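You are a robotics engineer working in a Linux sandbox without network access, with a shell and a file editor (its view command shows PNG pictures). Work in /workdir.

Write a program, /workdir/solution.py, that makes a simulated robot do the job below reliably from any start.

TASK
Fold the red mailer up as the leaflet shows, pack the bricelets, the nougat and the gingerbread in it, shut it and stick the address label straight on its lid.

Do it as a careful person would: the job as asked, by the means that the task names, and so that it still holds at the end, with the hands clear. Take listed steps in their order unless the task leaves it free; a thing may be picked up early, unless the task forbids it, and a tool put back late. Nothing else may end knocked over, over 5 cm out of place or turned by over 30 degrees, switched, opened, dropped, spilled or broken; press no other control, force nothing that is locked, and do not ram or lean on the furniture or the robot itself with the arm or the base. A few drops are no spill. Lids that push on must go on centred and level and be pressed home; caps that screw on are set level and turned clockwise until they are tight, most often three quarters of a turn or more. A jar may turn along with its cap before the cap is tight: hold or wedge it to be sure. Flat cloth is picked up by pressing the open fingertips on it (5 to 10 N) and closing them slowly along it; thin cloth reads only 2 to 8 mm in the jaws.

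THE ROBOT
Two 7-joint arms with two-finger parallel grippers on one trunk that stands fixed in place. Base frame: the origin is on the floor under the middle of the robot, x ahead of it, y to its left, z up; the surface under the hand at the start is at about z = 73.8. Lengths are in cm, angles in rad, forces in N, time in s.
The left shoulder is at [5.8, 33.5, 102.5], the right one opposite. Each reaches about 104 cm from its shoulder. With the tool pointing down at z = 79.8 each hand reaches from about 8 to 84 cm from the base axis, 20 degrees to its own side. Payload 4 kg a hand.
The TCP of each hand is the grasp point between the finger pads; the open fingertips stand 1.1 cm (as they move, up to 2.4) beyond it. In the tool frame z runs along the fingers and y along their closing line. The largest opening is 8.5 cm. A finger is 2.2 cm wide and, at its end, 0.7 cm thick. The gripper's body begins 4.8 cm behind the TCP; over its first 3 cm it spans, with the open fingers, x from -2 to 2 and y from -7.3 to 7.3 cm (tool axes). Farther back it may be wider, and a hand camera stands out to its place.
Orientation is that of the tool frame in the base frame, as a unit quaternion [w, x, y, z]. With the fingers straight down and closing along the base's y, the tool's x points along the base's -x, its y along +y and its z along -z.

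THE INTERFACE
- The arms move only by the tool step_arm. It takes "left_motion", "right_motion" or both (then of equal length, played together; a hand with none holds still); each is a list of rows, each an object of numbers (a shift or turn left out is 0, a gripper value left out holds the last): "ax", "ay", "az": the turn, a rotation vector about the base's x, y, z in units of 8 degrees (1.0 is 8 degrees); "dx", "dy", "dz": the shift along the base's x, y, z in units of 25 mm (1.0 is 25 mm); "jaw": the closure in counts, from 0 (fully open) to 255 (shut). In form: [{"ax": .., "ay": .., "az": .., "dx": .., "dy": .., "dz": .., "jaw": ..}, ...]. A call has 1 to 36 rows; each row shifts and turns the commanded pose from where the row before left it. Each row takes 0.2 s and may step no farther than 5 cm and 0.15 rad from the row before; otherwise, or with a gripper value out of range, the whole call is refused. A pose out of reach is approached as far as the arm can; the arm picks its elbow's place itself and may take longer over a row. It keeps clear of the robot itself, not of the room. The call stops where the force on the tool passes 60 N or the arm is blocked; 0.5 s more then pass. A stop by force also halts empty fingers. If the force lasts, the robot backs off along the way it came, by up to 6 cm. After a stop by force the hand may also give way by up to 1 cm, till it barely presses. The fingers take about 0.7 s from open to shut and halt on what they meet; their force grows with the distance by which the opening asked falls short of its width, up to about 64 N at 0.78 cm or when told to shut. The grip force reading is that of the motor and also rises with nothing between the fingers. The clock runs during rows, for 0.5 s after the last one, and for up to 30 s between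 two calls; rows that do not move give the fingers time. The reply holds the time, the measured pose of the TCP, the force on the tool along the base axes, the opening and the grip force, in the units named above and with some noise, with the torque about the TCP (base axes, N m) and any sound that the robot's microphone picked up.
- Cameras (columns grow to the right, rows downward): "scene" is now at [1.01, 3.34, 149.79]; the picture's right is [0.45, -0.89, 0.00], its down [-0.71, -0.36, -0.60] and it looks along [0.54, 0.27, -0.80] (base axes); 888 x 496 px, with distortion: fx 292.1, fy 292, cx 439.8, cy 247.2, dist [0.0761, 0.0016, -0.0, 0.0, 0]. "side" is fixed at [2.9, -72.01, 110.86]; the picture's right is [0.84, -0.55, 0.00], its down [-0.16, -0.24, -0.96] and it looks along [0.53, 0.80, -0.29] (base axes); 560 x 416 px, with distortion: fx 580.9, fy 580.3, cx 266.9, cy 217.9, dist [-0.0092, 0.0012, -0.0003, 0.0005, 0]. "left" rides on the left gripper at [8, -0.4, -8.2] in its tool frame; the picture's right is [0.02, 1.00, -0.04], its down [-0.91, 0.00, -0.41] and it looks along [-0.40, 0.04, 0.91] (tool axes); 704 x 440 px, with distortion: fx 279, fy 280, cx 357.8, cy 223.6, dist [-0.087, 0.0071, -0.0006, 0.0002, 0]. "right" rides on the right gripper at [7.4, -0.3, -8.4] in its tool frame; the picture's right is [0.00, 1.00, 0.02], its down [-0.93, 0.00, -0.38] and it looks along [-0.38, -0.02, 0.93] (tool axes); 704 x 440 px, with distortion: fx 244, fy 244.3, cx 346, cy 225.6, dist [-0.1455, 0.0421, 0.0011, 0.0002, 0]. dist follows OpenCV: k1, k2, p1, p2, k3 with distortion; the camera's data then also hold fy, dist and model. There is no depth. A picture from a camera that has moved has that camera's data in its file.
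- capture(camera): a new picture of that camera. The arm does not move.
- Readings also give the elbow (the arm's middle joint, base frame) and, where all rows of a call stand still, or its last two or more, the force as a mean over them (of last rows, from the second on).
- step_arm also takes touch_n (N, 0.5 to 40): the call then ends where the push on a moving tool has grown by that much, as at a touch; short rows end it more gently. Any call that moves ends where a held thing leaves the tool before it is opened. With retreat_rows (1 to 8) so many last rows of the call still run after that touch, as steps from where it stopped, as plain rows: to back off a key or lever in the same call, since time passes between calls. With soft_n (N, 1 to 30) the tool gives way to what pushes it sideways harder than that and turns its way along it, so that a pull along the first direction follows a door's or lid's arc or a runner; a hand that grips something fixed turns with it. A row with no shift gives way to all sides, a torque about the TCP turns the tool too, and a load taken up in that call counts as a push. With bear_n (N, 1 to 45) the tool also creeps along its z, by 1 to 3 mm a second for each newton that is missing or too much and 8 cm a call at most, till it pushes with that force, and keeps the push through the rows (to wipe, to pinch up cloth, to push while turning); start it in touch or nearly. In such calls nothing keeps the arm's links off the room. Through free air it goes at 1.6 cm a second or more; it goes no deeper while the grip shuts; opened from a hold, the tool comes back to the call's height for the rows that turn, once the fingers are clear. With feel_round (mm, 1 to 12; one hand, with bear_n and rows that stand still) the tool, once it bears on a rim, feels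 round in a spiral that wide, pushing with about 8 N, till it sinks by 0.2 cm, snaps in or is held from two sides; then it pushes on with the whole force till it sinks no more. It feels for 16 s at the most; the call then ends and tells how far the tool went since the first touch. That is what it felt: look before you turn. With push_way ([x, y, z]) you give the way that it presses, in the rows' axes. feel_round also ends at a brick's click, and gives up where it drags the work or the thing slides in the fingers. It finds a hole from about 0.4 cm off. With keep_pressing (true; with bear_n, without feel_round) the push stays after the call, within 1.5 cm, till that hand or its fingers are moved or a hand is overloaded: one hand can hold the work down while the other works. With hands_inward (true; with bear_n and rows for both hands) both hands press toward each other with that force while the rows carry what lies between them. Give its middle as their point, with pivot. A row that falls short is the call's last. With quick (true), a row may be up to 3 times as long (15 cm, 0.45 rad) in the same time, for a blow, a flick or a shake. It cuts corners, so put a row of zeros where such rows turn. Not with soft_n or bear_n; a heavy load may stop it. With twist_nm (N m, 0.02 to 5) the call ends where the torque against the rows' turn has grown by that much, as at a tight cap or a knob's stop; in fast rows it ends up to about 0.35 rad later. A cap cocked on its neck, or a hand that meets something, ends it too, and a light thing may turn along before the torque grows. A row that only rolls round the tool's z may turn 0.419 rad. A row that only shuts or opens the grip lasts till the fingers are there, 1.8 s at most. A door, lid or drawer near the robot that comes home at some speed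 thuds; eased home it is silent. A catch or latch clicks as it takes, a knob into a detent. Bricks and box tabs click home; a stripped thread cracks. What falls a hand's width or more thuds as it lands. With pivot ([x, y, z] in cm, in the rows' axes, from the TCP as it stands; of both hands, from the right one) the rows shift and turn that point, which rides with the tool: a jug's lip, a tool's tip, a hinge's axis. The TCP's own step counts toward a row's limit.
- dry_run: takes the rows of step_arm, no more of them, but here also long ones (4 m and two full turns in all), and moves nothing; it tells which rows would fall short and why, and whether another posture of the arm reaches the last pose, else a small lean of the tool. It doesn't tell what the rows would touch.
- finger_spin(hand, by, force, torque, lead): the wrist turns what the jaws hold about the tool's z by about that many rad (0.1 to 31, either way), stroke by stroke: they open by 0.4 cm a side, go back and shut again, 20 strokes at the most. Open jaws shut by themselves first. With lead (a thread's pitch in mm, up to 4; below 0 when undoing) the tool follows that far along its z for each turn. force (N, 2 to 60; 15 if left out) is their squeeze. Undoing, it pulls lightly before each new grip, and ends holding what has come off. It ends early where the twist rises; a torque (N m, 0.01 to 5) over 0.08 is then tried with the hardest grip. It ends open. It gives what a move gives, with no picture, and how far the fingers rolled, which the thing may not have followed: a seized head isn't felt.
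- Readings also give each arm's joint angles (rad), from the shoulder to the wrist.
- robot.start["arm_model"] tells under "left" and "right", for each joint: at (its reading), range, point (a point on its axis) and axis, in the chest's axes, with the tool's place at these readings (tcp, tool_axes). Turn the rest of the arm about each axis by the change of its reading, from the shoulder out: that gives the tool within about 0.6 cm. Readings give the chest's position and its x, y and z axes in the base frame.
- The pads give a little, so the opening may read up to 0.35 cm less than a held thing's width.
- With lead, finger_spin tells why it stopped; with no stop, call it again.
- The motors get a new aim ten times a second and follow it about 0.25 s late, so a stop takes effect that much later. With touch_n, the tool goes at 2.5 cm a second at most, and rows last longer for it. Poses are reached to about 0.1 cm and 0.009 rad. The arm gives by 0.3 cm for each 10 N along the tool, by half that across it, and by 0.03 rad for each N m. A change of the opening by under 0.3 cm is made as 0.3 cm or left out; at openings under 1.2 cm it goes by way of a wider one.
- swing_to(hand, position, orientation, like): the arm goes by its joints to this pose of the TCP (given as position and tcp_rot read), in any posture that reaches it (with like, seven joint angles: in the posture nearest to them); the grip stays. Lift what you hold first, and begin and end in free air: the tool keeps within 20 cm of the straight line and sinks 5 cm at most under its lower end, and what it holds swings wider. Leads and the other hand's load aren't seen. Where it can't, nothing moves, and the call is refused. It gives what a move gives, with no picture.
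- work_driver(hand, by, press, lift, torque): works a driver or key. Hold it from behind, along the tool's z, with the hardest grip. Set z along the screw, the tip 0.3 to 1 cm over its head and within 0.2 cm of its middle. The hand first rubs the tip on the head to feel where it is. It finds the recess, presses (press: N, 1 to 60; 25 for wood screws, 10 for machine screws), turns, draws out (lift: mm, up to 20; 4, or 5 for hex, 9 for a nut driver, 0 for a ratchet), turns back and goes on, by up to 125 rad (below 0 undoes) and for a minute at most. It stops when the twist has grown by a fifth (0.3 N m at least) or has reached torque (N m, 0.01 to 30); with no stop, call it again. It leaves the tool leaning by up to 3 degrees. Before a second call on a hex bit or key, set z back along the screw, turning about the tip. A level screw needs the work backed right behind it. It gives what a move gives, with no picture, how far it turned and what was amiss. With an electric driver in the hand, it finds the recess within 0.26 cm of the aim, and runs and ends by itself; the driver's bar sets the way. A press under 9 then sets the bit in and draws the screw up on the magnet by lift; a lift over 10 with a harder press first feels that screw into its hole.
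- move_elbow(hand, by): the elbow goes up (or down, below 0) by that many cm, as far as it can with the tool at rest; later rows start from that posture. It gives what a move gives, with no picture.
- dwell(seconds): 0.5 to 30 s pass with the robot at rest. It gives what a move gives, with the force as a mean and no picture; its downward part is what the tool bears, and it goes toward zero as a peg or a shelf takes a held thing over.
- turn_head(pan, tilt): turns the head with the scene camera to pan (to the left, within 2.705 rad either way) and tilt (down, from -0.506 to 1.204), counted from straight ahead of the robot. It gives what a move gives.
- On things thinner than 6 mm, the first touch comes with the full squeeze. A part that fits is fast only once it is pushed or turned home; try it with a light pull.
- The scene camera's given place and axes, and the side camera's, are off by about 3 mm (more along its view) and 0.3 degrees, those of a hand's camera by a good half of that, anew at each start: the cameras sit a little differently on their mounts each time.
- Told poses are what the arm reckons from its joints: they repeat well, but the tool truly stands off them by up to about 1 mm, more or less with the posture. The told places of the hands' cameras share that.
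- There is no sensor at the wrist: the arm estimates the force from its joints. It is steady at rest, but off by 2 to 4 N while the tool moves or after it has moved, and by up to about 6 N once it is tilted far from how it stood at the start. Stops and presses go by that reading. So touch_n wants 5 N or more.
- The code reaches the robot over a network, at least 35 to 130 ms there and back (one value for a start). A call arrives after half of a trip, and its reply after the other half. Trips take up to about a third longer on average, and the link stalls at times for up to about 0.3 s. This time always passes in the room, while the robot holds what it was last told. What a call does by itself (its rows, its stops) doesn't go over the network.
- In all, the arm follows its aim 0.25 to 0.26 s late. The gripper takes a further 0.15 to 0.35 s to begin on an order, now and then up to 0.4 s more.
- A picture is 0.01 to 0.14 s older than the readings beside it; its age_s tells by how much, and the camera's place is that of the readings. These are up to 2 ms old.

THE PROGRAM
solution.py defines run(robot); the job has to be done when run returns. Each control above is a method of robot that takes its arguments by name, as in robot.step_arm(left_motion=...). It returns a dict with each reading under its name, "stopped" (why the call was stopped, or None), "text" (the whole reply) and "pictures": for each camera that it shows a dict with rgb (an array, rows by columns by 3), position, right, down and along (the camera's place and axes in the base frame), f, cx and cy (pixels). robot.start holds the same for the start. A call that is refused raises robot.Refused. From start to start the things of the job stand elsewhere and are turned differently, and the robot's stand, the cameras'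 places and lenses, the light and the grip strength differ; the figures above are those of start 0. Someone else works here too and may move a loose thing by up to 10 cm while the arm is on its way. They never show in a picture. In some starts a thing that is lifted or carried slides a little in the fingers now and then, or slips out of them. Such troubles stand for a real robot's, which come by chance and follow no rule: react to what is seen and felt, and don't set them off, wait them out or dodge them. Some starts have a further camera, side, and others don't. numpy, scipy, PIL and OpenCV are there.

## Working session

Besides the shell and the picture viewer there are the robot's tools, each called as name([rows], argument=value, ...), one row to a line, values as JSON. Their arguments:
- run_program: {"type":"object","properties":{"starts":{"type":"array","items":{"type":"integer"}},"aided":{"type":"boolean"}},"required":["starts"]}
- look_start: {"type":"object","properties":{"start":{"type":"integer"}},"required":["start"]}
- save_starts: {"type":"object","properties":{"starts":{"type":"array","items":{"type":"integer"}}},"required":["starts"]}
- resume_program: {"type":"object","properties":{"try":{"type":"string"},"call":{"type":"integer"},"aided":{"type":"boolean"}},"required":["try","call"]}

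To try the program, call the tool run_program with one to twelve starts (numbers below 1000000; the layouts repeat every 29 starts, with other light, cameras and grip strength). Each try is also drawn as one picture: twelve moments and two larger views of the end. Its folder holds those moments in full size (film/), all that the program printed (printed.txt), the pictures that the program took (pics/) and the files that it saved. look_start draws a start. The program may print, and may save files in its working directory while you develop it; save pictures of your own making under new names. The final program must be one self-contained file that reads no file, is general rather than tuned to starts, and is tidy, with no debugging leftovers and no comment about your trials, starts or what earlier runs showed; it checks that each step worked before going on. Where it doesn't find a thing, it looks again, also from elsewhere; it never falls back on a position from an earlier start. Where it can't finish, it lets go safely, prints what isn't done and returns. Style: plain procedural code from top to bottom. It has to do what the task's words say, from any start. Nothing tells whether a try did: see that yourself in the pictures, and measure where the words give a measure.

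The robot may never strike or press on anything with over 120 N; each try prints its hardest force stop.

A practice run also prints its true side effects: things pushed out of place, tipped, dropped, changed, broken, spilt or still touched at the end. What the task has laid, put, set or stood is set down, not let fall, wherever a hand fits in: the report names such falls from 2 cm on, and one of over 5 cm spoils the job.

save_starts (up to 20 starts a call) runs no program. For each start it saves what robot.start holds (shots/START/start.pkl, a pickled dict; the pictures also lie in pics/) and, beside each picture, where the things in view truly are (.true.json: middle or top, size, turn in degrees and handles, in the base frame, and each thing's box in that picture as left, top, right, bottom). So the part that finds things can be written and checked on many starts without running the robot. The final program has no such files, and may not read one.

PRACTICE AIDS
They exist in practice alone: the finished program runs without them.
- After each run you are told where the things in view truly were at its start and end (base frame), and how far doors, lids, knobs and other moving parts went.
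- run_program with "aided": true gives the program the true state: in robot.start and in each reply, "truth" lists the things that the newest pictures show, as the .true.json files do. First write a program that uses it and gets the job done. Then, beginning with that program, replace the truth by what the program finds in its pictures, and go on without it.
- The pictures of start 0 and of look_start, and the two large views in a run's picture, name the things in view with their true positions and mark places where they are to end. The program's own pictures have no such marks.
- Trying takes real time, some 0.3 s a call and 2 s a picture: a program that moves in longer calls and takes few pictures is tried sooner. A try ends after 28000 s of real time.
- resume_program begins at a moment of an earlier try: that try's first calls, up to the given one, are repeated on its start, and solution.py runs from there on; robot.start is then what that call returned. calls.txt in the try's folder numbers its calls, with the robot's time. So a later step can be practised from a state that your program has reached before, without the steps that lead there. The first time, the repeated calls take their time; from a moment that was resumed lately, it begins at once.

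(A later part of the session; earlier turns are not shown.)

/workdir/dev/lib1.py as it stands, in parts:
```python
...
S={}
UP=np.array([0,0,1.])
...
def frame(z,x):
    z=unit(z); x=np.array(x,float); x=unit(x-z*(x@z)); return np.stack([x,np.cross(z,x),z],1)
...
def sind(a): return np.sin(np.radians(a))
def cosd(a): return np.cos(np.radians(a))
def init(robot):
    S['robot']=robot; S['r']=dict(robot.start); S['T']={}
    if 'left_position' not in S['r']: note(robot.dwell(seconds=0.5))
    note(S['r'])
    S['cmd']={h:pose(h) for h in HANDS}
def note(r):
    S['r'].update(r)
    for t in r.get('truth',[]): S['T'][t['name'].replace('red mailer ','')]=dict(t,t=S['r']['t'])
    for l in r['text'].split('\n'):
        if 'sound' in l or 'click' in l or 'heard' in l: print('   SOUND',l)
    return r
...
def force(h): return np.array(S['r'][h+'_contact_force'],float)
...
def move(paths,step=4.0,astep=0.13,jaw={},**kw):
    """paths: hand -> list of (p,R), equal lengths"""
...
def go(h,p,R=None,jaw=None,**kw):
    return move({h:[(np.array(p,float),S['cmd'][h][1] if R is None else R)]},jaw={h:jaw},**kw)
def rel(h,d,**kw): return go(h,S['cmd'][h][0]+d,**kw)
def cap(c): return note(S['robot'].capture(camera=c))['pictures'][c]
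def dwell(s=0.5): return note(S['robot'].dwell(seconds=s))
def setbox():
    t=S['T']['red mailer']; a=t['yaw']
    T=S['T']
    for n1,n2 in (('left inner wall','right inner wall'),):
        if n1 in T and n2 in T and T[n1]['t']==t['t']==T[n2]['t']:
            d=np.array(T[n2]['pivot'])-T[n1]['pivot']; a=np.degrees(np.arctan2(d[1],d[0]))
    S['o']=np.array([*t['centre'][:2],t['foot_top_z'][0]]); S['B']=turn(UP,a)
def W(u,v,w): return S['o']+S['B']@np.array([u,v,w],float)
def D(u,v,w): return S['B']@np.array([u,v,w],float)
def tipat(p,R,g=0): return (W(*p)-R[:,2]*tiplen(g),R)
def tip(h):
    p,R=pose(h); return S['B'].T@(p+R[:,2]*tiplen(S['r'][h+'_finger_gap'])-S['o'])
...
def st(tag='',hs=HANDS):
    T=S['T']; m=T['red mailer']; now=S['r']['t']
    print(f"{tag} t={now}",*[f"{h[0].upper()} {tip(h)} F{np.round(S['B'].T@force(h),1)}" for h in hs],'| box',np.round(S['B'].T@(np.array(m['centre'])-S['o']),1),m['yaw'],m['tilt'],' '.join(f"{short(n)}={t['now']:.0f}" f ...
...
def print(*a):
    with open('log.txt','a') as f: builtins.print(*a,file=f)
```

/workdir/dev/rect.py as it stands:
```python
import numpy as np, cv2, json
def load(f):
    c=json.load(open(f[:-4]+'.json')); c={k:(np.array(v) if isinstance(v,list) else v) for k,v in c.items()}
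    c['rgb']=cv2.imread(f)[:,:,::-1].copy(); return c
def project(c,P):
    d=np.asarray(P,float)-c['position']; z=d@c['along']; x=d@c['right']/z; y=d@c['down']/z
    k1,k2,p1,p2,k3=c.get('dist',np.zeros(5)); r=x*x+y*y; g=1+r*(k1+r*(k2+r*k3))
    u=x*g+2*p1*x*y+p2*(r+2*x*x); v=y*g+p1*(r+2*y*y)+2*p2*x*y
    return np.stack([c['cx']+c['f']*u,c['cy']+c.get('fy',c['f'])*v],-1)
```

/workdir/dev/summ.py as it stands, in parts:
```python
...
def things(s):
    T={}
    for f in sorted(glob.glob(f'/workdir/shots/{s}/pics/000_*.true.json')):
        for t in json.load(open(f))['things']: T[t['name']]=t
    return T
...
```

View /workdir/v/a.png

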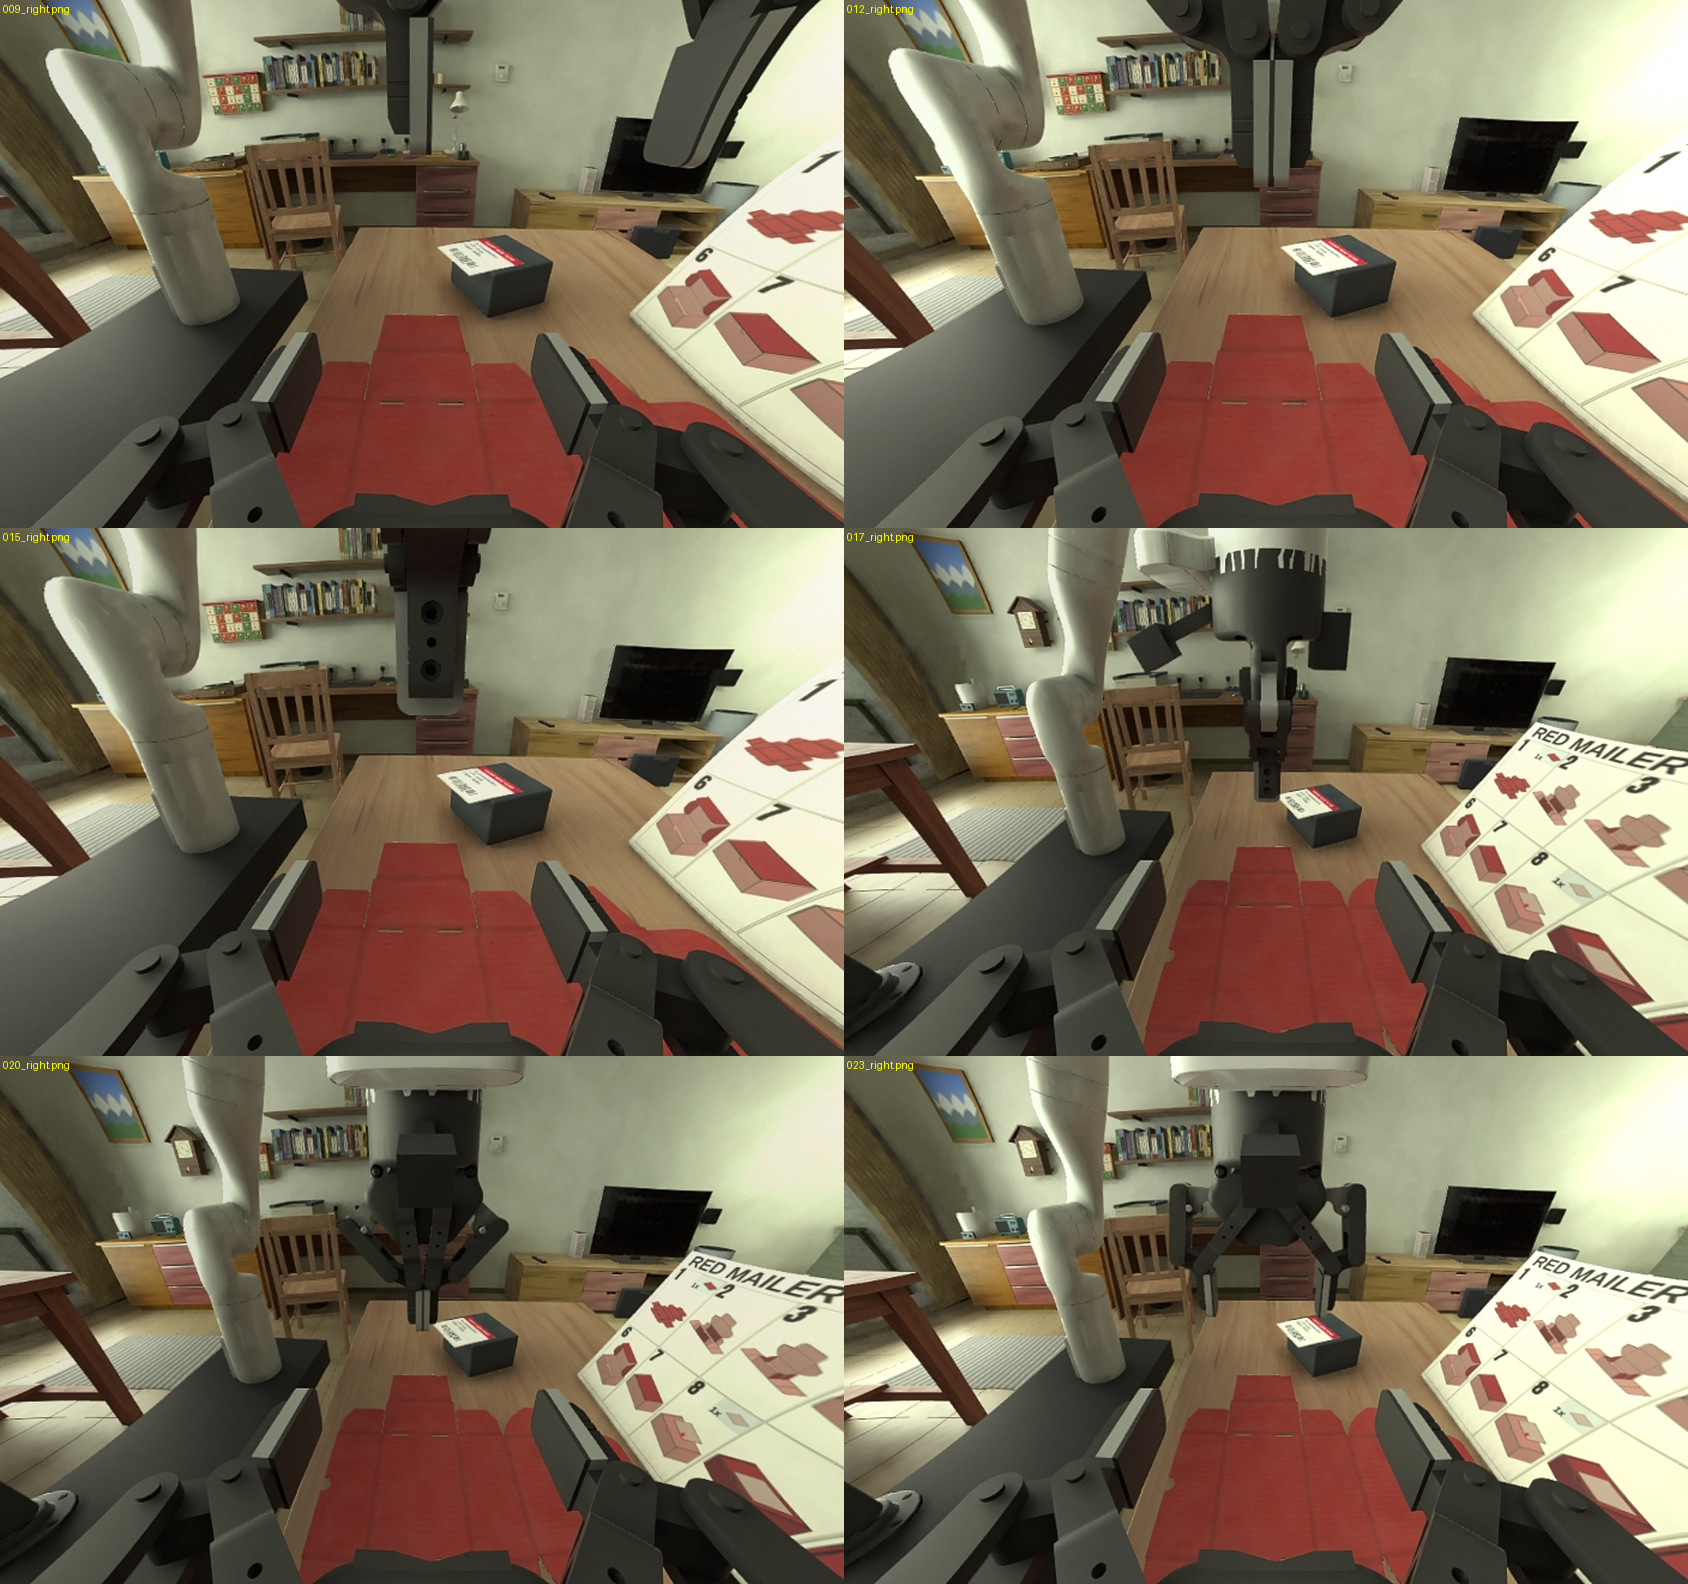

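```bash
cd /workdir; python3 - <<'E'
import sys; sys.path.insert(0,'/workdir/dev')
from rect import *
a=np.radians(3.71); o=np.array([41.3,10.6,73.8]); eu=np.array([np.sin(a),-np.cos(a),0]); ev=np.array([np.cos(a),np.sin(a),0]); ew=np.array([0,0,1.])
out=[]
for f in ('017','020','023'):
    c=load(f'/workdir/runs/006_start0/pics/{f}_right.png'); s=22
    V,Wz=np.meshgrid(np.arange(24*s)/s-12,20-np.arange(24*s)/s); P=o+V[...,None]*ev+(Wz[...,None]+24+2.42)*ew
    m=project(c,P).astype(np.float32); im=cv2.remap(c['rgb'],m[...,0],m[...,1],cv2.INTER_CUBIC)[:,:,::-1].copy()
    im=(255*(im/255.)**0.6).astype(np.uint8)
    for x in range(-12,12,2):
        for y in range(-4,20,2):
            p=(int((x+12)*s),int((20-y)*s)); cv2.drawMarker(im,p,(0,0,255),0,4)
            if x==-12 or y==-2: cv2.putText(im,f'{y if x==-12 else x}',p,0,0.4,(255,0,0))
    out.append(im)
cv2.imwrite('/workdir/v/b.png',np.hstack(out))
E
cat dev/lib1.py > solution.py; cat >> solution.py <<'E'
def run(robot):
    init(robot); setbox()
    note(robot.turn_head(pan=0.15,tilt=1.1))
    t=4
    RR=frame(D(-0.4,0,-1),D(0,-1,0)); RL=frame(D(0,sind(t),-cosd(t)),D(1,0,0))
    off=4.26*np.array([0,cosd(t),sind(t)])
    def edge(v,w): return tipat(np.array([-5,v,w])+off,RL,8.52)
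    move({'right':[tipat((19,0,3),RR)],'left':[edge(-13.6,3)]},jaw={'left':0,'right':255})
    cap('left'); st('above')
    r=rel('left',-4*UP,touch_n=6,step=0.3); st('touch'); rel('left',-0.1*UP); z0=(tip('left')-off)[2]; print(z0)
    r=rel('right',-4*UP,touch_n=6,step=0.3); st('touch')
    rel('right',-0.6*UP); st('press')
    go('left',*edge(-13.6,z0+0.03))
    v=-13.3
    for i in range(10):
        v+=0.1; go('left',*edge(v,z0+0.03)); st(f'in {v:.2f} {tip("left")-off}',['left'])
        if force('left')@D(0,-1,0)>4: break
    for a in (1,2,4,6,9,12,16,20,25,30):
        go('left',*edge(v+7.1*(1-cosd(a)),z0+0.03+7.1*sind(a)),step=0.2); st(f'a {a} {tip("left")-off}',['left'])
    cap('side')
E
```

```text
(no output)
```

run_program(starts=[0], aided=true)

```text
start 0: the program ran to its end; ended at 33 s after 29 calls; force stops 0; side effects: gp box right inner is still touched; picture: runs/007_start0/film.png
truly, at the start (base frame, cm): red mailer middle [41.3, 10.6, 73.9], turned -86.0 degrees; bricelets middle [34.7, -22.1, 74.6], turned -73.0 degrees; red mailer inside top [41.7, 10.7, 74.0], turned -86.0 degrees; nougat middle [46.8, -25.9, 74.6], turned 56.0 degrees; gingerbread middle [57.8, -21.2, 74.6], turned 56.0 degrees; address label middle [48.0, 40.5, 81.3], turned -64.0 degrees; red mailer left back ear middle [49.8, 22.9, 73.9], turned to 0.0 degrees (shut 90.0, open 0.0); red mailer left outer wall middle [40.4, 23.6, 73.9], turned to -0.0 degrees (shut 90.0, open 0.0); red mailer left wall top middle [40.2, 27.4, 73.9], turned to 0.0 degrees (shut 90.0, open 0.0); red mailer left lid wing middle [59.4, 23.1, 73.9], turned to 0.0 degrees (shut 90.0, open 0.0); red mailer left inner wall middle [40.0, 31.1, 73.9], turned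 to 0.0 degrees (shut 90.0, open 0.0); label feeder middle [51.4, 42.2, 77.5], turned -64.0 degrees; red mailer back wall middle [50.7, 11.2, 73.9], turned to -0.0 degrees (shut 90.0, open 0.0); red mailer right inner wall middle [42.6, -9.9, 73.9], turned to 0.0 degrees (shut 90.0, open 0.0); red mailer lid middle [60.0, 11.8, 73.9], turned to 0.0 degrees (shut 90.0, open 0.0); red mailer right wall top middle [42.4, -6.1, 73.9], turned to 0.0 degrees (shut 90.0, open 0.0)
truly, at the end (base frame, cm): red mailer middle [41.3, 10.6, 73.9], turned -86.0 degrees; bricelets middle [34.7, -22.1, 74.6], turned -73.0 degrees; red mailer inside top [41.7, 10.7, 74.0], turned -86.0 degrees; nougat middle [46.8, -25.9, 74.6], turned 56.0 degrees; gingerbread middle [57.8, -21.2, 74.6], turned 56.0 degrees; address label middle [48.0, 40.5, 81.3], turned -64.0 degrees; red mailer right inner wall middle [42.6, -9.9, 73.9], turned to 0.1 degrees (shut 90.0, open 0.0); red mailer right wall top middle [42.4, -6.1, 73.9], turned to -0.1 degrees (shut 90.0, open 0.0); red mailer front wall middle [31.9, 10.0, 73.9], turned to -0.0 degrees (shut 90.0, open 0.0); red mailer right outer wall middle [42.1, -2.3, 73.9], turned to -0.0 degrees (shut 90.0, open 0.0); red mailer left front ear middle [31.3, 21.7, 73.9], turned to 0.0 degrees (shut 90.0, open 0.0); red mailer left outer wall middle [40.5, 23.6, 73.9], turned to -0.0 degrees (shut 90.0, open 0.0); red mailer right back ear middle [51.3, -0.4, 73.9], turned to -0.0 degrees (shut 90.0, open 0.0); red mailer right front ear middle [32.8, -1.6, 73.9], turned to -0.0 degrees (shut 90.0, open 0.0); red mailer left wall top middle [40.2, 27.4, 73.9], turned to 0.0 degrees (shut 90.0, open 0.0); red mailer left inner wall middle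 [40.0, 31.2, 73.9], turned to 0.0 degrees (shut 90.0, open 0.0)
truly, parts that move: red mailer left back ear turns from 90 (shut) to 0 (open) degrees: 0 at the start, 0 to 0 on the way, 0 at the end; red mailer left outer wall turns from 90 (shut) to 0 (open) degrees: -0 at the start, -0 to -0 on the way, -0 at the end; red mailer left wall top turns from 90 (shut) to 0 (open) degrees: 0 at the start, 0 to 0 on the way, 0 at the end; red mailer left lid wing turns from 90 (shut) to 0 (open) degrees: 0 at the start, 0 to 0 on the way, 0 at the end; red mailer left inner wall turns from 90 (shut) to 0 (open) degrees: 0 at the start, 0 to 0 on the way, 0 at the end; red mailer back wall turns from 90 (shut) to 0 (open) degrees: -0 at the start, -0 to -0 on the way, -0 at the end; red mailer right inner wall turns from 90 (shut) to 0 (open) degrees: 0 at the start, 0 to 0.1 on the way, 0.1 at the end; red mailer lid turns from 90 (shut) to 0 (open) degrees: 0 at the start, 0 to 0 on the way, 0 at the end
```

```bash
cd /workdir; cat $(dev/L)/log.txt
```

```text
above t=4.7 L [-5.07 -9.34  3.34] F[-0.3 -0.2  0.5] R [18.91 -0.09  2.99] F[0.6 2.9 0.7] | box [0.  0.  0.1] -86.0 0 
   stopped: stopped in row 13 (left hand): the force on the tool changed by as muc
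touch t=8.0 L [-5.03 -9.36  0.27] F[-0.2 -0.2  1.6] R [18.95 -0.08  2.98] F[0.9 2.6 0.6] | box [0.  0.  0.1] -86.0 0 
-0.028578724337813666
   stopped: stopped in row 12 (right hand): the force on the tool changed by as mu
touch t=11.8 L [-5.02 -9.4   0.28] F[ 0.1 -0.2  0.9] R [18.89 -0.07  0.28] F[-0.4 -0.2  2.1] | box [0.  0.  0.1] -86.0 0 
press t=12.7 L [-5.03 -9.4   0.28] F[ 0.1 -0.6  0.5] R [18.89 -0.04  0.16] F[-0.6 -1.6 12.1] | box [0.  0.  0.1] -86.0 0 
in -13.20 [ -5.01 -13.27   0.1 ] t=14.3 L [-5.01 -9.02  0.4 ] F[ 0.6 -2.   0.3] | box [0.  0.  0.1] -86.0 0 
in -13.10 [ -5.   -13.14   0.12] t=15.2 L [-5.   -8.89  0.42] F[ 0.4 -2.2  0.5] | box [0.  0.  0.1] -86.0 0 
in -13.00 [ -5.02 -13.05   0.11] t=16.0 L [-5.02 -8.8   0.41] F[ 0.9 -2.2  0.5] | box [0.  0.  0.1] -86.0 0 
in -12.90 [ -5.02 -12.97   0.11] t=17.0 L [-5.02 -8.72  0.41] F[ 0.6 -2.4  0.3] | box [0.  0.  0.1] -86.0 0 
in -12.80 [ -5.05 -12.88   0.12] t=17.8 L [-5.05 -8.63  0.42] F[ 0.8 -2.3  0.4] | box [0.  0.  0.1] -86.0 0 
in -12.70 [ -5.04 -12.8    0.15] t=18.6 L [-5.04 -8.55  0.45] F[ 0.6 -1.8  1.1] | box [0.  0.  0.1] -86.0 0 
in -12.60 [ -5.05 -12.73   0.14] t=19.5 L [-5.05 -8.48  0.44] F[ 1.1 -3.1  2.8] | box [0.  0.  0.1] -86.0 0 
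in -12.50 [ -5.06 -12.63   0.12] t=20.3 L [-5.06 -8.38  0.42] F[ 1.7 -2.7  2.6] | box [0.  0.  0.1] -86.0 0 
in -12.40 [ -4.99 -12.41   0.15] t=21.2 L [-4.99 -8.16  0.45] F[ 0.7 -0.9  2.5] | box [0.  0.  0.1] -86.0 0 
in -12.30 [ -5.   -12.4    0.13] t=22.0 L [-5.   -8.15  0.43] F[ 1.2 -2.1  3.2] | box [0.  0.  0.1] -86.0 0 
a 1 [ -5.02 -12.32   0.22] t=22.8 L [-5.02 -8.07  0.52] F[ 0.4 -1.   0.1] | box [0.  0.  0.1] -86.0 0 
a 2 [ -5.04 -12.34   0.37] t=23.6 L [-5.04 -8.09  0.67] F[ 0.4 -0.6  0. ] | box [0.  0.  0.1] -86.0 0 
a 4 [ -5.07 -12.27   0.6 ] t=24.7 L [-5.07 -8.02  0.9 ] F[ 0.8 -0.3 -0.6] | box [0.  0.  0.1] -86.0 0 
a 6 [ -5.11 -12.32   0.83] t=25.7 L [-5.11 -8.07  1.13] F[ 0.3 -0.6 -0.3] | box [0.  0.  0.1] -86.0 0 
a 9 [ -4.99 -12.17   1.18] t=26.7 L [-4.99 -7.92  1.48] F[-0.5 -1.3 -1. ] | box [0.  0.  0.1] -86.0 0 
a 12 [ -5.03 -12.13   1.53] t=27.8 L [-5.03 -7.88  1.83] F[-0.7 -1.2 -1.1] | box [0.  0.  0.1] -86.0 0 
a 16 [ -5.05 -12.08   1.99] t=29.0 L [-5.05 -7.83  2.29] F[-0.7 -0.4 -1.1] | box [0.  0.  0.1] -86.0 0 
a 20 [ -5.04 -11.92   2.44] t=30.2 L [-5.04 -7.67  2.74] F[-1.2 -0.9 -0.7] | box [0.  0.  0.1] -86.0 0 
a 25 [ -5.04 -11.7    3.04] t=31.6 L [-5.04 -7.45  3.34] F[-0.7 -0.6 -0.5] | box [0.  0.  0.1] -86.0 0 
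a 30 [ -4.94 -11.36   3.58] t=33.1 L [-4.94 -7.12  3.88] F[-0.8 -1.5 -1.4] | box [0.  0.  0.1] -86.0 0 
```

View /workdir/v/b.png

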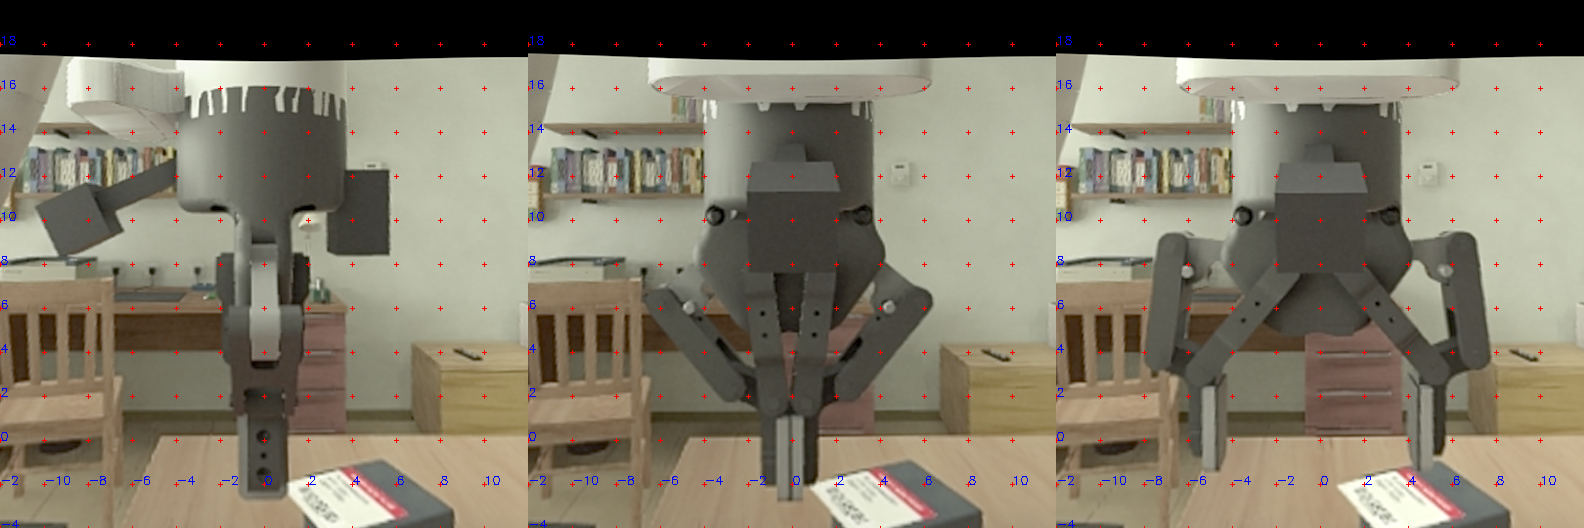

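```bash
cd /workdir
cat dev/lib1.py > solution.py; cat >> solution.py <<'E'
def run(robot):
    init(robot); setbox()
    note(robot.turn_head(pan=0.15,tilt=1.1))
    RR=frame(D(-0.4,0,-1),D(0,-1,0))
    first=True
    for t,push in ((3,0.1),(3,0.2),(3,0.35),(7,0.2),(7,0.35)):
        RL=frame(D(0,sind(t),-cosd(t)),D(1,0,0))
        off=4.26*np.array([0,cosd(t),sind(t)])+[0,0,0.65*sind(t)]
        def edge(v,w): return tipat(np.array([-4,v,w])+off,RL,8.52)
        print('TRY',t,push)
        if first:
            move({'right':[tipat((19,0,3),RR)],'left':[edge(-13.6,3)]},jaw={'left':0,'right':255})
            cap('left')
            go('right',*tipat((19,0,-0.7),RR),step=0.5); first=False
        go('left',*edge(-13.6,1)); go('left',*edge(-13.6,-0.2),step=0.3); st('down')
        for v in (-13.1,-12.95,-12.95+push):
            go('left',*edge(v,-0.2),step=0.1); st(f'in {v:.2f} {tip("left")-off}',['left'])
        for a in (2,4,9,16,30):
            go('left',*edge(v+7.1*(1-cosd(a)),-0.15+7.1*sind(a)),step=0.2); st(f'a {a} {tip("left")-off}',['left'])
        if S['T']['front wall']['now']>10: break
    cap('side')
E
```

```text
(no output)
```

run_program(starts=[0], aided=true)

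```text
start 0: the program ran to its end; ended at 77 s after 55 calls; force stops 0; side effects: gp box right inner is still touched; picture: runs/008_start0/film.png
truly, at the start (base frame, cm): red mailer middle [41.3, 10.6, 73.9], turned -86.0 degrees; bricelets middle [34.7, -22.1, 74.6], turned -73.0 degrees; red mailer inside top [41.7, 10.7, 74.0], turned -86.0 degrees; nougat middle [46.8, -25.9, 74.6], turned 56.0 degrees; gingerbread middle [57.8, -21.2, 74.6], turned 56.0 degrees; address label middle [48.0, 40.5, 81.3], turned -64.0 degrees; red mailer left back ear middle [49.8, 22.9, 73.9], turned to 0.0 degrees (shut 90.0, open 0.0); red mailer left outer wall middle [40.4, 23.6, 73.9], turned to -0.0 degrees (shut 90.0, open 0.0); red mailer left wall top middle [40.2, 27.4, 73.9], turned to 0.0 degrees (shut 90.0, open 0.0); red mailer left lid wing middle [59.4, 23.1, 73.9], turned to 0.0 degrees (shut 90.0, open 0.0); red mailer left inner wall middle [40.0, 31.1, 73.9], turned to 0.0 degrees (shut 90.0, open 0.0); label feeder middle [51.4, 42.2, 77.5], turned -64.0 degrees; red mailer back wall middle [50.7, 11.2, 73.9], turned to -0.0 degrees (shut 90.0, open 0.0); red mailer right inner wall middle [42.6, -9.9, 73.9], turned to 0.0 degrees (shut 90.0, open 0.0); red mailer lid middle [60.0, 11.8, 73.9], turned to 0.0 degrees (shut 90.0, open 0.0); red mailer right wall top middle [42.4, -6.1, 73.9], turned to 0.0 degrees (shut 90.0, open 0.0)
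truly, at the end (base frame, cm): red mailer middle [41.3, 10.7, 73.9], turned -86.0 degrees; bricelets middle [34.7, -22.1, 74.6], turned -73.0 degrees; red mailer inside top [41.7, 10.7, 74.0], turned -86.0 degrees; nougat middle [46.8, -25.9, 74.6], turned 56.0 degrees; gingerbread middle [57.8, -21.2, 74.6], turned 56.0 degrees; address label middle [48.0, 40.5, 81.3], turned -64.0 degrees; red mailer right inner wall middle [42.6, -9.9, 73.9], turned to 0.4 degrees (shut 90.0, open 0.0); red mailer right wall top middle [42.4, -6.1, 73.9], turned to -0.3 degrees (shut 90.0, open 0.0); red mailer front wall middle [31.9, 10.1, 73.9], turned to -0.0 degrees (shut 90.0, open 0.0); red mailer right outer wall middle [42.2, -2.3, 73.9], turned to -0.0 degrees (shut 90.0, open 0.0); red mailer left front ear middle [31.3, 21.8, 73.9], turned to 0.0 degrees (shut 90.0, open 0.0); red mailer right back ear middle [51.3, -0.4, 73.9], turned to -0.0 degrees (shut 90.0, open 0.0); red mailer right front ear middle [32.8, -1.6, 73.9], turned to -0.0 degrees (shut 90.0, open 0.0); red mailer left outer wall middle [40.5, 23.6, 73.9], turned to -0.0 degrees (shut 90.0, open 0.0); red mailer left wall top middle [40.3, 27.4, 73.9], turned to 0.0 degrees (shut 90.0, open 0.0); red mailer back wall middle [50.8, 11.3, 73.9], turned to -0.0 degrees (shut 90.0, open 0.0)
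truly, parts that move: red mailer left back ear turns from 90 (shut) to 0 (open) degrees: 0 at the start, 0 to 0 on the way, 0 at the end; red mailer left outer wall turns from 90 (shut) to 0 (open) degrees: -0 at the start, -0 to -0 on the way, -0 at the end; red mailer left wall top turns from 90 (shut) to 0 (open) degrees: 0 at the start, 0 to 0 on the way, 0 at the end; red mailer left lid wing turns from 90 (shut) to 0 (open) degrees: 0 at the start, 0 to 0 on the way, 0 at the end; red mailer left inner wall turns from 90 (shut) to 0 (open) degrees: 0 at the start, 0 to 0 on the way, 0 at the end; red mailer back wall turns from 90 (shut) to 0 (open) degrees: -0 at the start, -0 to -0 on the way, -0 at the end; red mailer right inner wall turns from 90 (shut) to 0 (open) degrees: 0 at the start, 0 to 0.4 on the way, 0.4 at the end; red mailer lid turns from 90 (shut) to 0 (open) degrees: 0 at the start, 0 to 0 on the way, 0 at the end
```

```bash
cd /workdir; cat $(dev/L)/log.txt
```

```text
TRY 3 0.1
down t=9.4 L [-3.96 -9.3   0.17] F[-0.2  0.   5.7] R [18.87 -0.    0.14] F[ 1.8 -2.5 20.5] | box [0.  0.  0.1] -86.0 0 
in -13.10 [ -3.96 -13.21  -0.08] t=11.1 L [-3.96 -8.95  0.18] F[ 0.1 -2.7  5.1] | box [0.  0.  0.1] -86.0 0 
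in -12.95 [ -3.97 -13.06  -0.1 ] t=12.1 L [-3.97 -8.8   0.16] F[-0.2 -3.6  4.9] | box [0.  0.  0.1] -86.0 0 
in -12.85 [ -3.99 -12.98  -0.12] t=13.1 L [-3.99 -8.73  0.14] F[ 0.1 -3.5  4.8] | box [0.  0.  0.1] -86.0 0 
a 2 [ -4.03 -12.82   0.08] t=14.2 L [-4.03 -8.56  0.34] F[-1.  -1.5  2.6] | box [0.  0.  0.1] -86.0 0 
a 4 [ -4.01 -12.77   0.33] t=15.2 L [-4.01 -8.52  0.59] F[-0.5 -0.8 -0.1] | box [0.  0.  0.1] -86.0 0 
a 9 [ -3.96 -12.75   0.92] t=16.6 L [-3.96 -8.49  1.18] F[ 0.  -1.3 -0.3] | box [0.  0.  0.1] -86.0 0 
a 16 [ -3.99 -12.49   1.7 ] t=18.2 L [-3.99 -8.23  1.96] F[ 0.3 -0.4 -0.7] | box [-0.1  0.   0.1] -86.0 0 
a 30 [ -3.88 -11.91   3.39] t=20.7 L [-3.88 -7.66  3.65] F[ 0.4 -0.4 -0.2] | box [-0.1  0.   0.1] -86.0 0 
TRY 3 0.2
down t=23.1 L [-3.93 -9.32  0.16] F[-0.1  0.1  4.6] R [18.86  0.01  0.14] F[ 1.6 -2.4 20.4] | box [-0.1  0.   0.1] -86.0 0 
in -13.10 [ -3.95 -13.2   -0.11] t=24.8 L [-3.95 -8.94  0.15] F[ 0.6 -2.8  4.5] | box [-0.1  0.   0.1] -86.0 0 
in -12.95 [ -3.96 -13.08  -0.11] t=25.8 L [-3.96 -8.82  0.15] F[ 0.7 -3.1  4.7] | box [-0.1  0.   0.1] -86.0 0 
in -12.75 [ -3.97 -12.9   -0.01] t=26.8 L [-3.97 -8.64  0.24] F[-0.8 -4.   7.8] | box [-0.1  0.   0.1] -86.0 0 
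a 2 [ -3.91 -12.72   0.09] t=27.9 L [-3.91 -8.46  0.35] F[-0.4 -2.   0.5] | box [-0.1  0.   0.1] -86.0 0 
a 4 [ -3.93 -12.66   0.3 ] t=28.9 L [-3.93 -8.41  0.56] F[-0.5 -1.4 -0.7] | box [-0.1  0.   0.1] -86.0 0 
a 9 [ -3.98 -12.62   0.94] t=30.4 L [-3.98 -8.36  1.2 ] F[-1.2 -0.8 -0.4] | box [-0.1  0.   0.1] -86.0 0 
a 16 [ -3.85 -12.45   1.79] t=32.0 L [-3.85 -8.2   2.05] F[-0.2 -0.6 -0.4] | box [-0.1  0.   0.1] -86.0 0 
a 30 [ -3.89 -11.81   3.36] t=34.5 L [-3.89 -7.56  3.62] F[ 0.8 -1.2 -2.2] | box [-0.1  0.   0.1] -86.0 0 
TRY 3 0.35
down t=36.9 L [-3.88 -9.36  0.16] F[ 0.3 -0.5  3.7] R [18.85  0.02  0.14] F[ 1.6 -2.2 20.3] | box [-0.1  0.   0.1] -86.0 0 
in -13.10 [ -3.91 -13.27  -0.11] t=38.5 L [-3.91 -9.01  0.15] F[ 1.2 -4.7  4.5] | box [-0.1  0.   0.1] -86.0 0 
in -12.95 [ -3.92 -13.06  -0.1 ] t=39.6 L [-3.92 -8.8   0.16] F[ 1.5 -4.3  5.2] | box [-0.1  0.   0.1] -86.0 0 
in -12.60 [ -3.91 -12.82   0.04] t=41.0 L [-3.91 -8.57  0.29] F[ 1.5 -5.4  7.6] | box [-0.1  0.   0.1] -86.0 0 
a 2 [ -3.93 -12.75   0.08] t=42.0 L [-3.93 -8.49  0.34] F[ 1.3 -3.5  3.2] | box [-0.1  0.   0.1] -86.0 0 
a 4 [ -3.86 -12.53   0.3 ] t=43.1 L [-3.86 -8.28  0.56] F[-0.1 -1.2 -0.7] | box [-0.1  0.   0.1] -86.0 0 
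a 9 [ -3.9  -12.55   0.95] t=44.5 L [-3.9  -8.3   1.21] F[ 0.1  0.5 -0.9] | box [-0.1  0.   0.1] -86.0 0 
a 16 [ -3.82 -12.25   1.76] t=46.1 L [-3.82 -7.99  2.02] F[-0.2  0.2 -0.5] | box [-0.1  0.   0.1] -86.0 0 
a 30 [ -3.81 -11.71   3.45] t=48.6 L [-3.81 -7.46  3.71] F[-0.2 -0.3 -1.1] | box [-0.1  0.   0.1] -86.0 0 
TRY 7 0.2
down t=51.1 L [-3.8  -9.42  0.48] F[ 0.5 -1.3  6.2] R [18.84  0.02  0.14] F[ 1.4 -2.1 20.1] | box [-0.1  0.   0.1] -86.0 0 
in -13.10 [ -3.88 -13.29  -0.11] t=53.0 L [-3.88 -9.06  0.48] F[-0.2 -2.8  4.4] | box [-0.1  0.   0.1] -86.0 0 
in -12.95 [ -3.9  -13.15  -0.1 ] t=54.0 L [-3.9  -8.93  0.49] F[ 0.3 -2.7  5.1] | box [-0.1  0.   0.1] -86.0 0 
in -12.75 [ -3.89 -13.03  -0.13] t=55.0 L [-3.89 -8.8   0.47] F[-0.6 -2.1  5. ] | box [-0.1  0.   0.1] -86.0 0 
a 2 [ -3.9  -12.77   0.05] t=56.1 L [-3.9  -8.54  0.64] F[-0.9 -0.4  1.3] | box [-0.1  0.   0.1] -86.0 0 
a 4 [ -3.87 -12.75   0.38] t=57.1 L [-3.87 -8.52  0.97] F[-0.1 -0.5  0.3] | box [-0.1  0.   0.1] -86.0 0 
a 9 [ -3.85 -12.7    0.91] t=58.5 L [-3.85 -8.47  1.5 ] F[-0.5 -1.1 -0.1] | box [-0.1  0.   0.1] -86.0 0 
a 16 [ -3.82 -12.47   1.81] t=60.2 L [-3.82 -8.24  2.4 ] F[ 0.6 -0.8 -0.4] | box [-0.1  0.   0.1] -86.0 0 
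a 30 [ -3.83 -11.89   3.42] t=62.6 L [-3.83 -7.66  4.01] F[ 0.  -1.2 -1.2] | box [-0.1  0.   0.1] -86.0 0 
TRY 7 0.35
down t=65.0 L [-3.8  -9.49  0.55] F[-0.5  0.8  4.3] R [18.84  0.03  0.14] F[ 1.3 -2.1 20.1] | box [-0.1  0.   0.1] -86.0 0 
in -13.10 [ -3.88 -13.32  -0.09] t=66.9 L [-3.88 -9.09  0.5 ] F[ 0.8 -2.7  5. ] | box [-0.1  0.   0.1] -86.0 0 
in -12.95 [ -3.87 -13.28  -0.09] t=67.9 L [-3.87 -9.05  0.5 ] F[-0.5 -3.   5.4] | box [-0.1  0.   0.1] -86.0 0 
in -12.60 [ -3.87 -12.89  -0.1 ] t=69.3 L [-3.87 -8.66  0.49] F[-0.4 -3.4  4.6] | box [-0.1  0.   0.1] -86.0 0 
a 2 [ -3.81 -12.68   0.12] t=70.4 L [-3.81 -8.45  0.71] F[-0.8 -0.8 -0.7] | box [-0.1  0.   0.1] -86.0 0 
a 4 [ -3.79 -12.65   0.35] t=71.6 L [-3.79 -8.43  0.94] F[-1.3 -0.4  0.5] | box [-0.1  0.   0.1] -86.0 0 
a 9 [ -3.87 -12.6    0.94] t=73.1 L [-3.87 -8.37  1.53] F[-0.1 -0.3 -0.7] | box [-0.1  0.   0.1] -86.0 0 
a 16 [ -3.85 -12.42   1.8 ] t=74.7 L [-3.85 -8.19  2.39] F[-1.  -0.4 -0.5] | box [-0.1  0.   0.1] -86.0 0 
a 30 [ -3.84 -11.78   3.42] t=77.2 L [-3.84 -7.55  4.01] F[-2.1  0.4 -0.6] | box [-0.1  0.   0.1] -86.0 0 
```

```bash
cd /workdir
python3 - <<'E'
import sys; sys.path.insert(0,'/workdir/dev')
from rect import *; from summ import things
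out=[]
for st in range(12):
    c=load(f'/workdir/shots/{st}/pics/000_scene.png'); s=4; z=things(st)['red mailer']['foot_top_z'][0]
    Y,X=np.meshgrid(65-np.arange(130*s)/s,105-np.arange(105*s)/s); P=np.stack([X,Y,X*0+z],-1)
    m=project(c,P).astype(np.float32); im=cv2.remap(c['rgb'],m[...,0],m[...,1],cv2.INTER_CUBIC)[:,:,::-1].copy()
    im=(255*(im/255.)**0.7).astype(np.uint8)
    for x in range(10,105,10):
        cv2.putText(im,f'{x}',(0,(105-x)*s),0,0.4,(255,255,0))
        for y in range(-60,61,10): cv2.drawMarker(im,((65-y)*s,(105-x)*s),(255,255,0),0,3)
    cv2.putText(im,f'start {st}',(230,410),0,0.5,(0,255,255))
    out.append(im)
cv2.imwrite('/workdir/v/b.png',np.vstack([np.hstack(out[i:i+4]) for i in (0,4,8)]))
E
```

```text
(no output)
```

View /workdir/v/b.png

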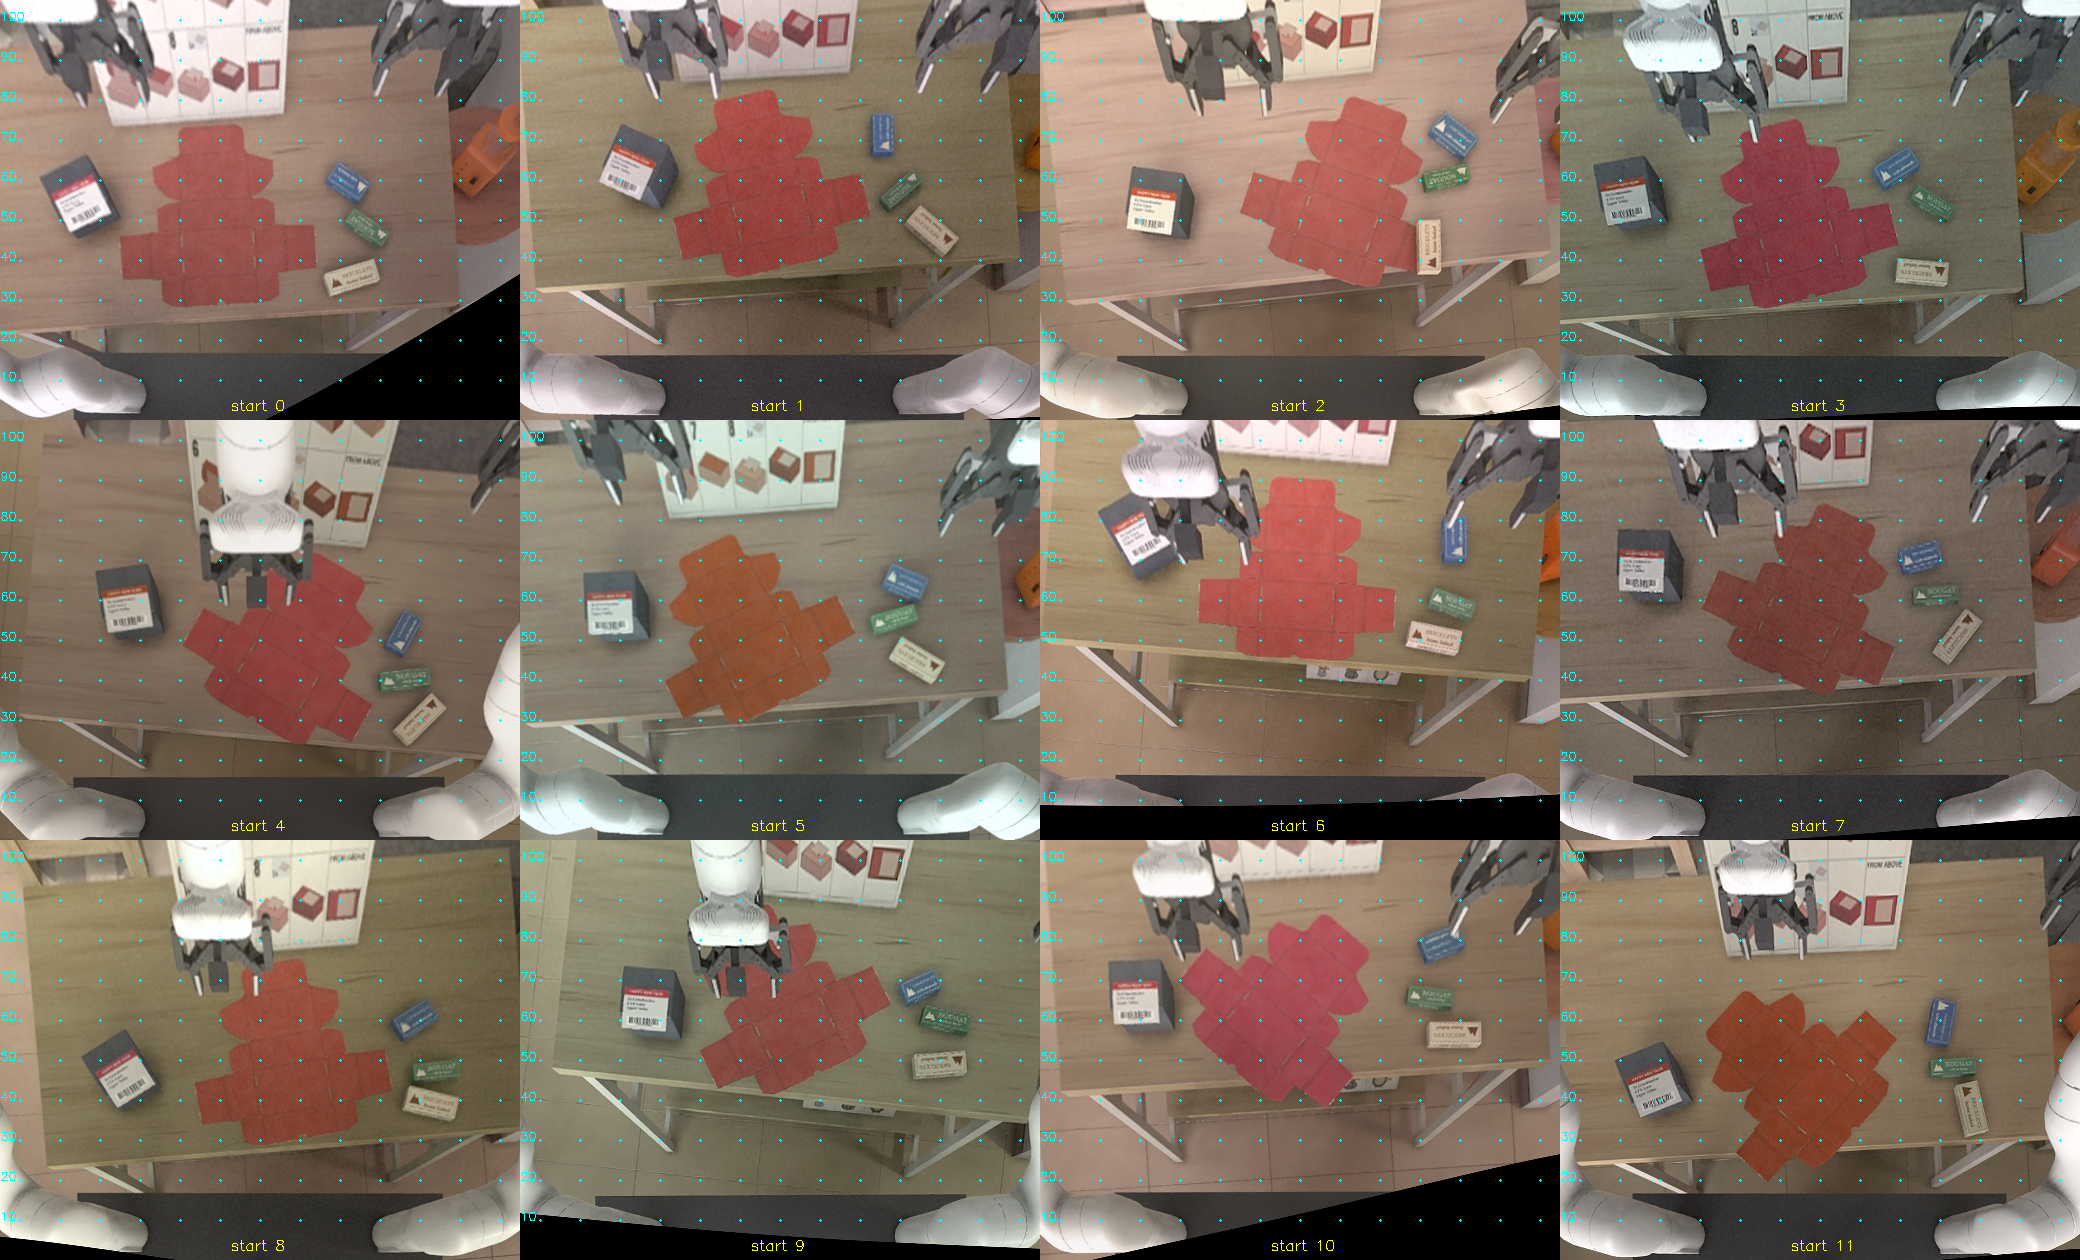

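```bash
cd /workdir
cat dev/lib1.py > solution.py; cat >> solution.py <<'E'
def run(robot):
    init(robot); setbox()
    note(robot.turn_head(pan=0.15,tilt=1.15))
    RR=frame(-UP,D(0,-1,0))
    RL=frame(D(0,1,-1),D(1,0,0))
    move({'right':[tipat((4,3,3),RR,8.5)],'left':[tipat((-20,-15,20),RL)]},jaw={'left':255,'right':0})
    cap('scene')
    go('right',*tipat((4,3,-0.2),RR,8.5),step=0.5); st('press')
    go('right',*tipat((4,-5,-0.2),RR,8.5),step=0.7); st('drag')
    go('right',*tipat((4,-5,4),RR,8.5)); st('up')
    b=S['B']; setbox(); S['B']=b
    RR=frame(D(-0.4,0,-1),D(0,-1,0))
    go('right',*tipat((19,0,3),RR),jaw=255)
    go('right',*tipat((19,0,-0.5),RR),step=0.5); st('hold')
    go('left',*tipat((-4,-15,3),RL)); go('left',*tipat((-4,-15,-3.5),RL)); go('left',*tipat((-4,-11.5,-3.5),RL)); cap('left'); st('under')
    for v,w in ((-11.5,-2),(-11.5,-1),(-11.5,0),(-11.5,1.5),(-11,3),(-9,4),(-6.6,4),(-5.6,4),(-4.6,4),(-3.6,4),(-2.6,4)):
        go('left',*tipat((-4,v,w),RL),step=0.6); st(f'at {v} {w}',['left'])
        if w<3: go('left',*tipat((-4,v-1,w-4),RL),step=1)
        else: go('left',*tipat((-4,v-5,w),RL),step=1)
        st('   free',['left']); dwell(3); st('   +3s',[])
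        if w<3: go('left',*tipat((-4,v,w-4),RL),step=1)
    dwell(30); st('   +30s',[])
    cap('side'); cap('scene')
E
```

```text
(no output)
```

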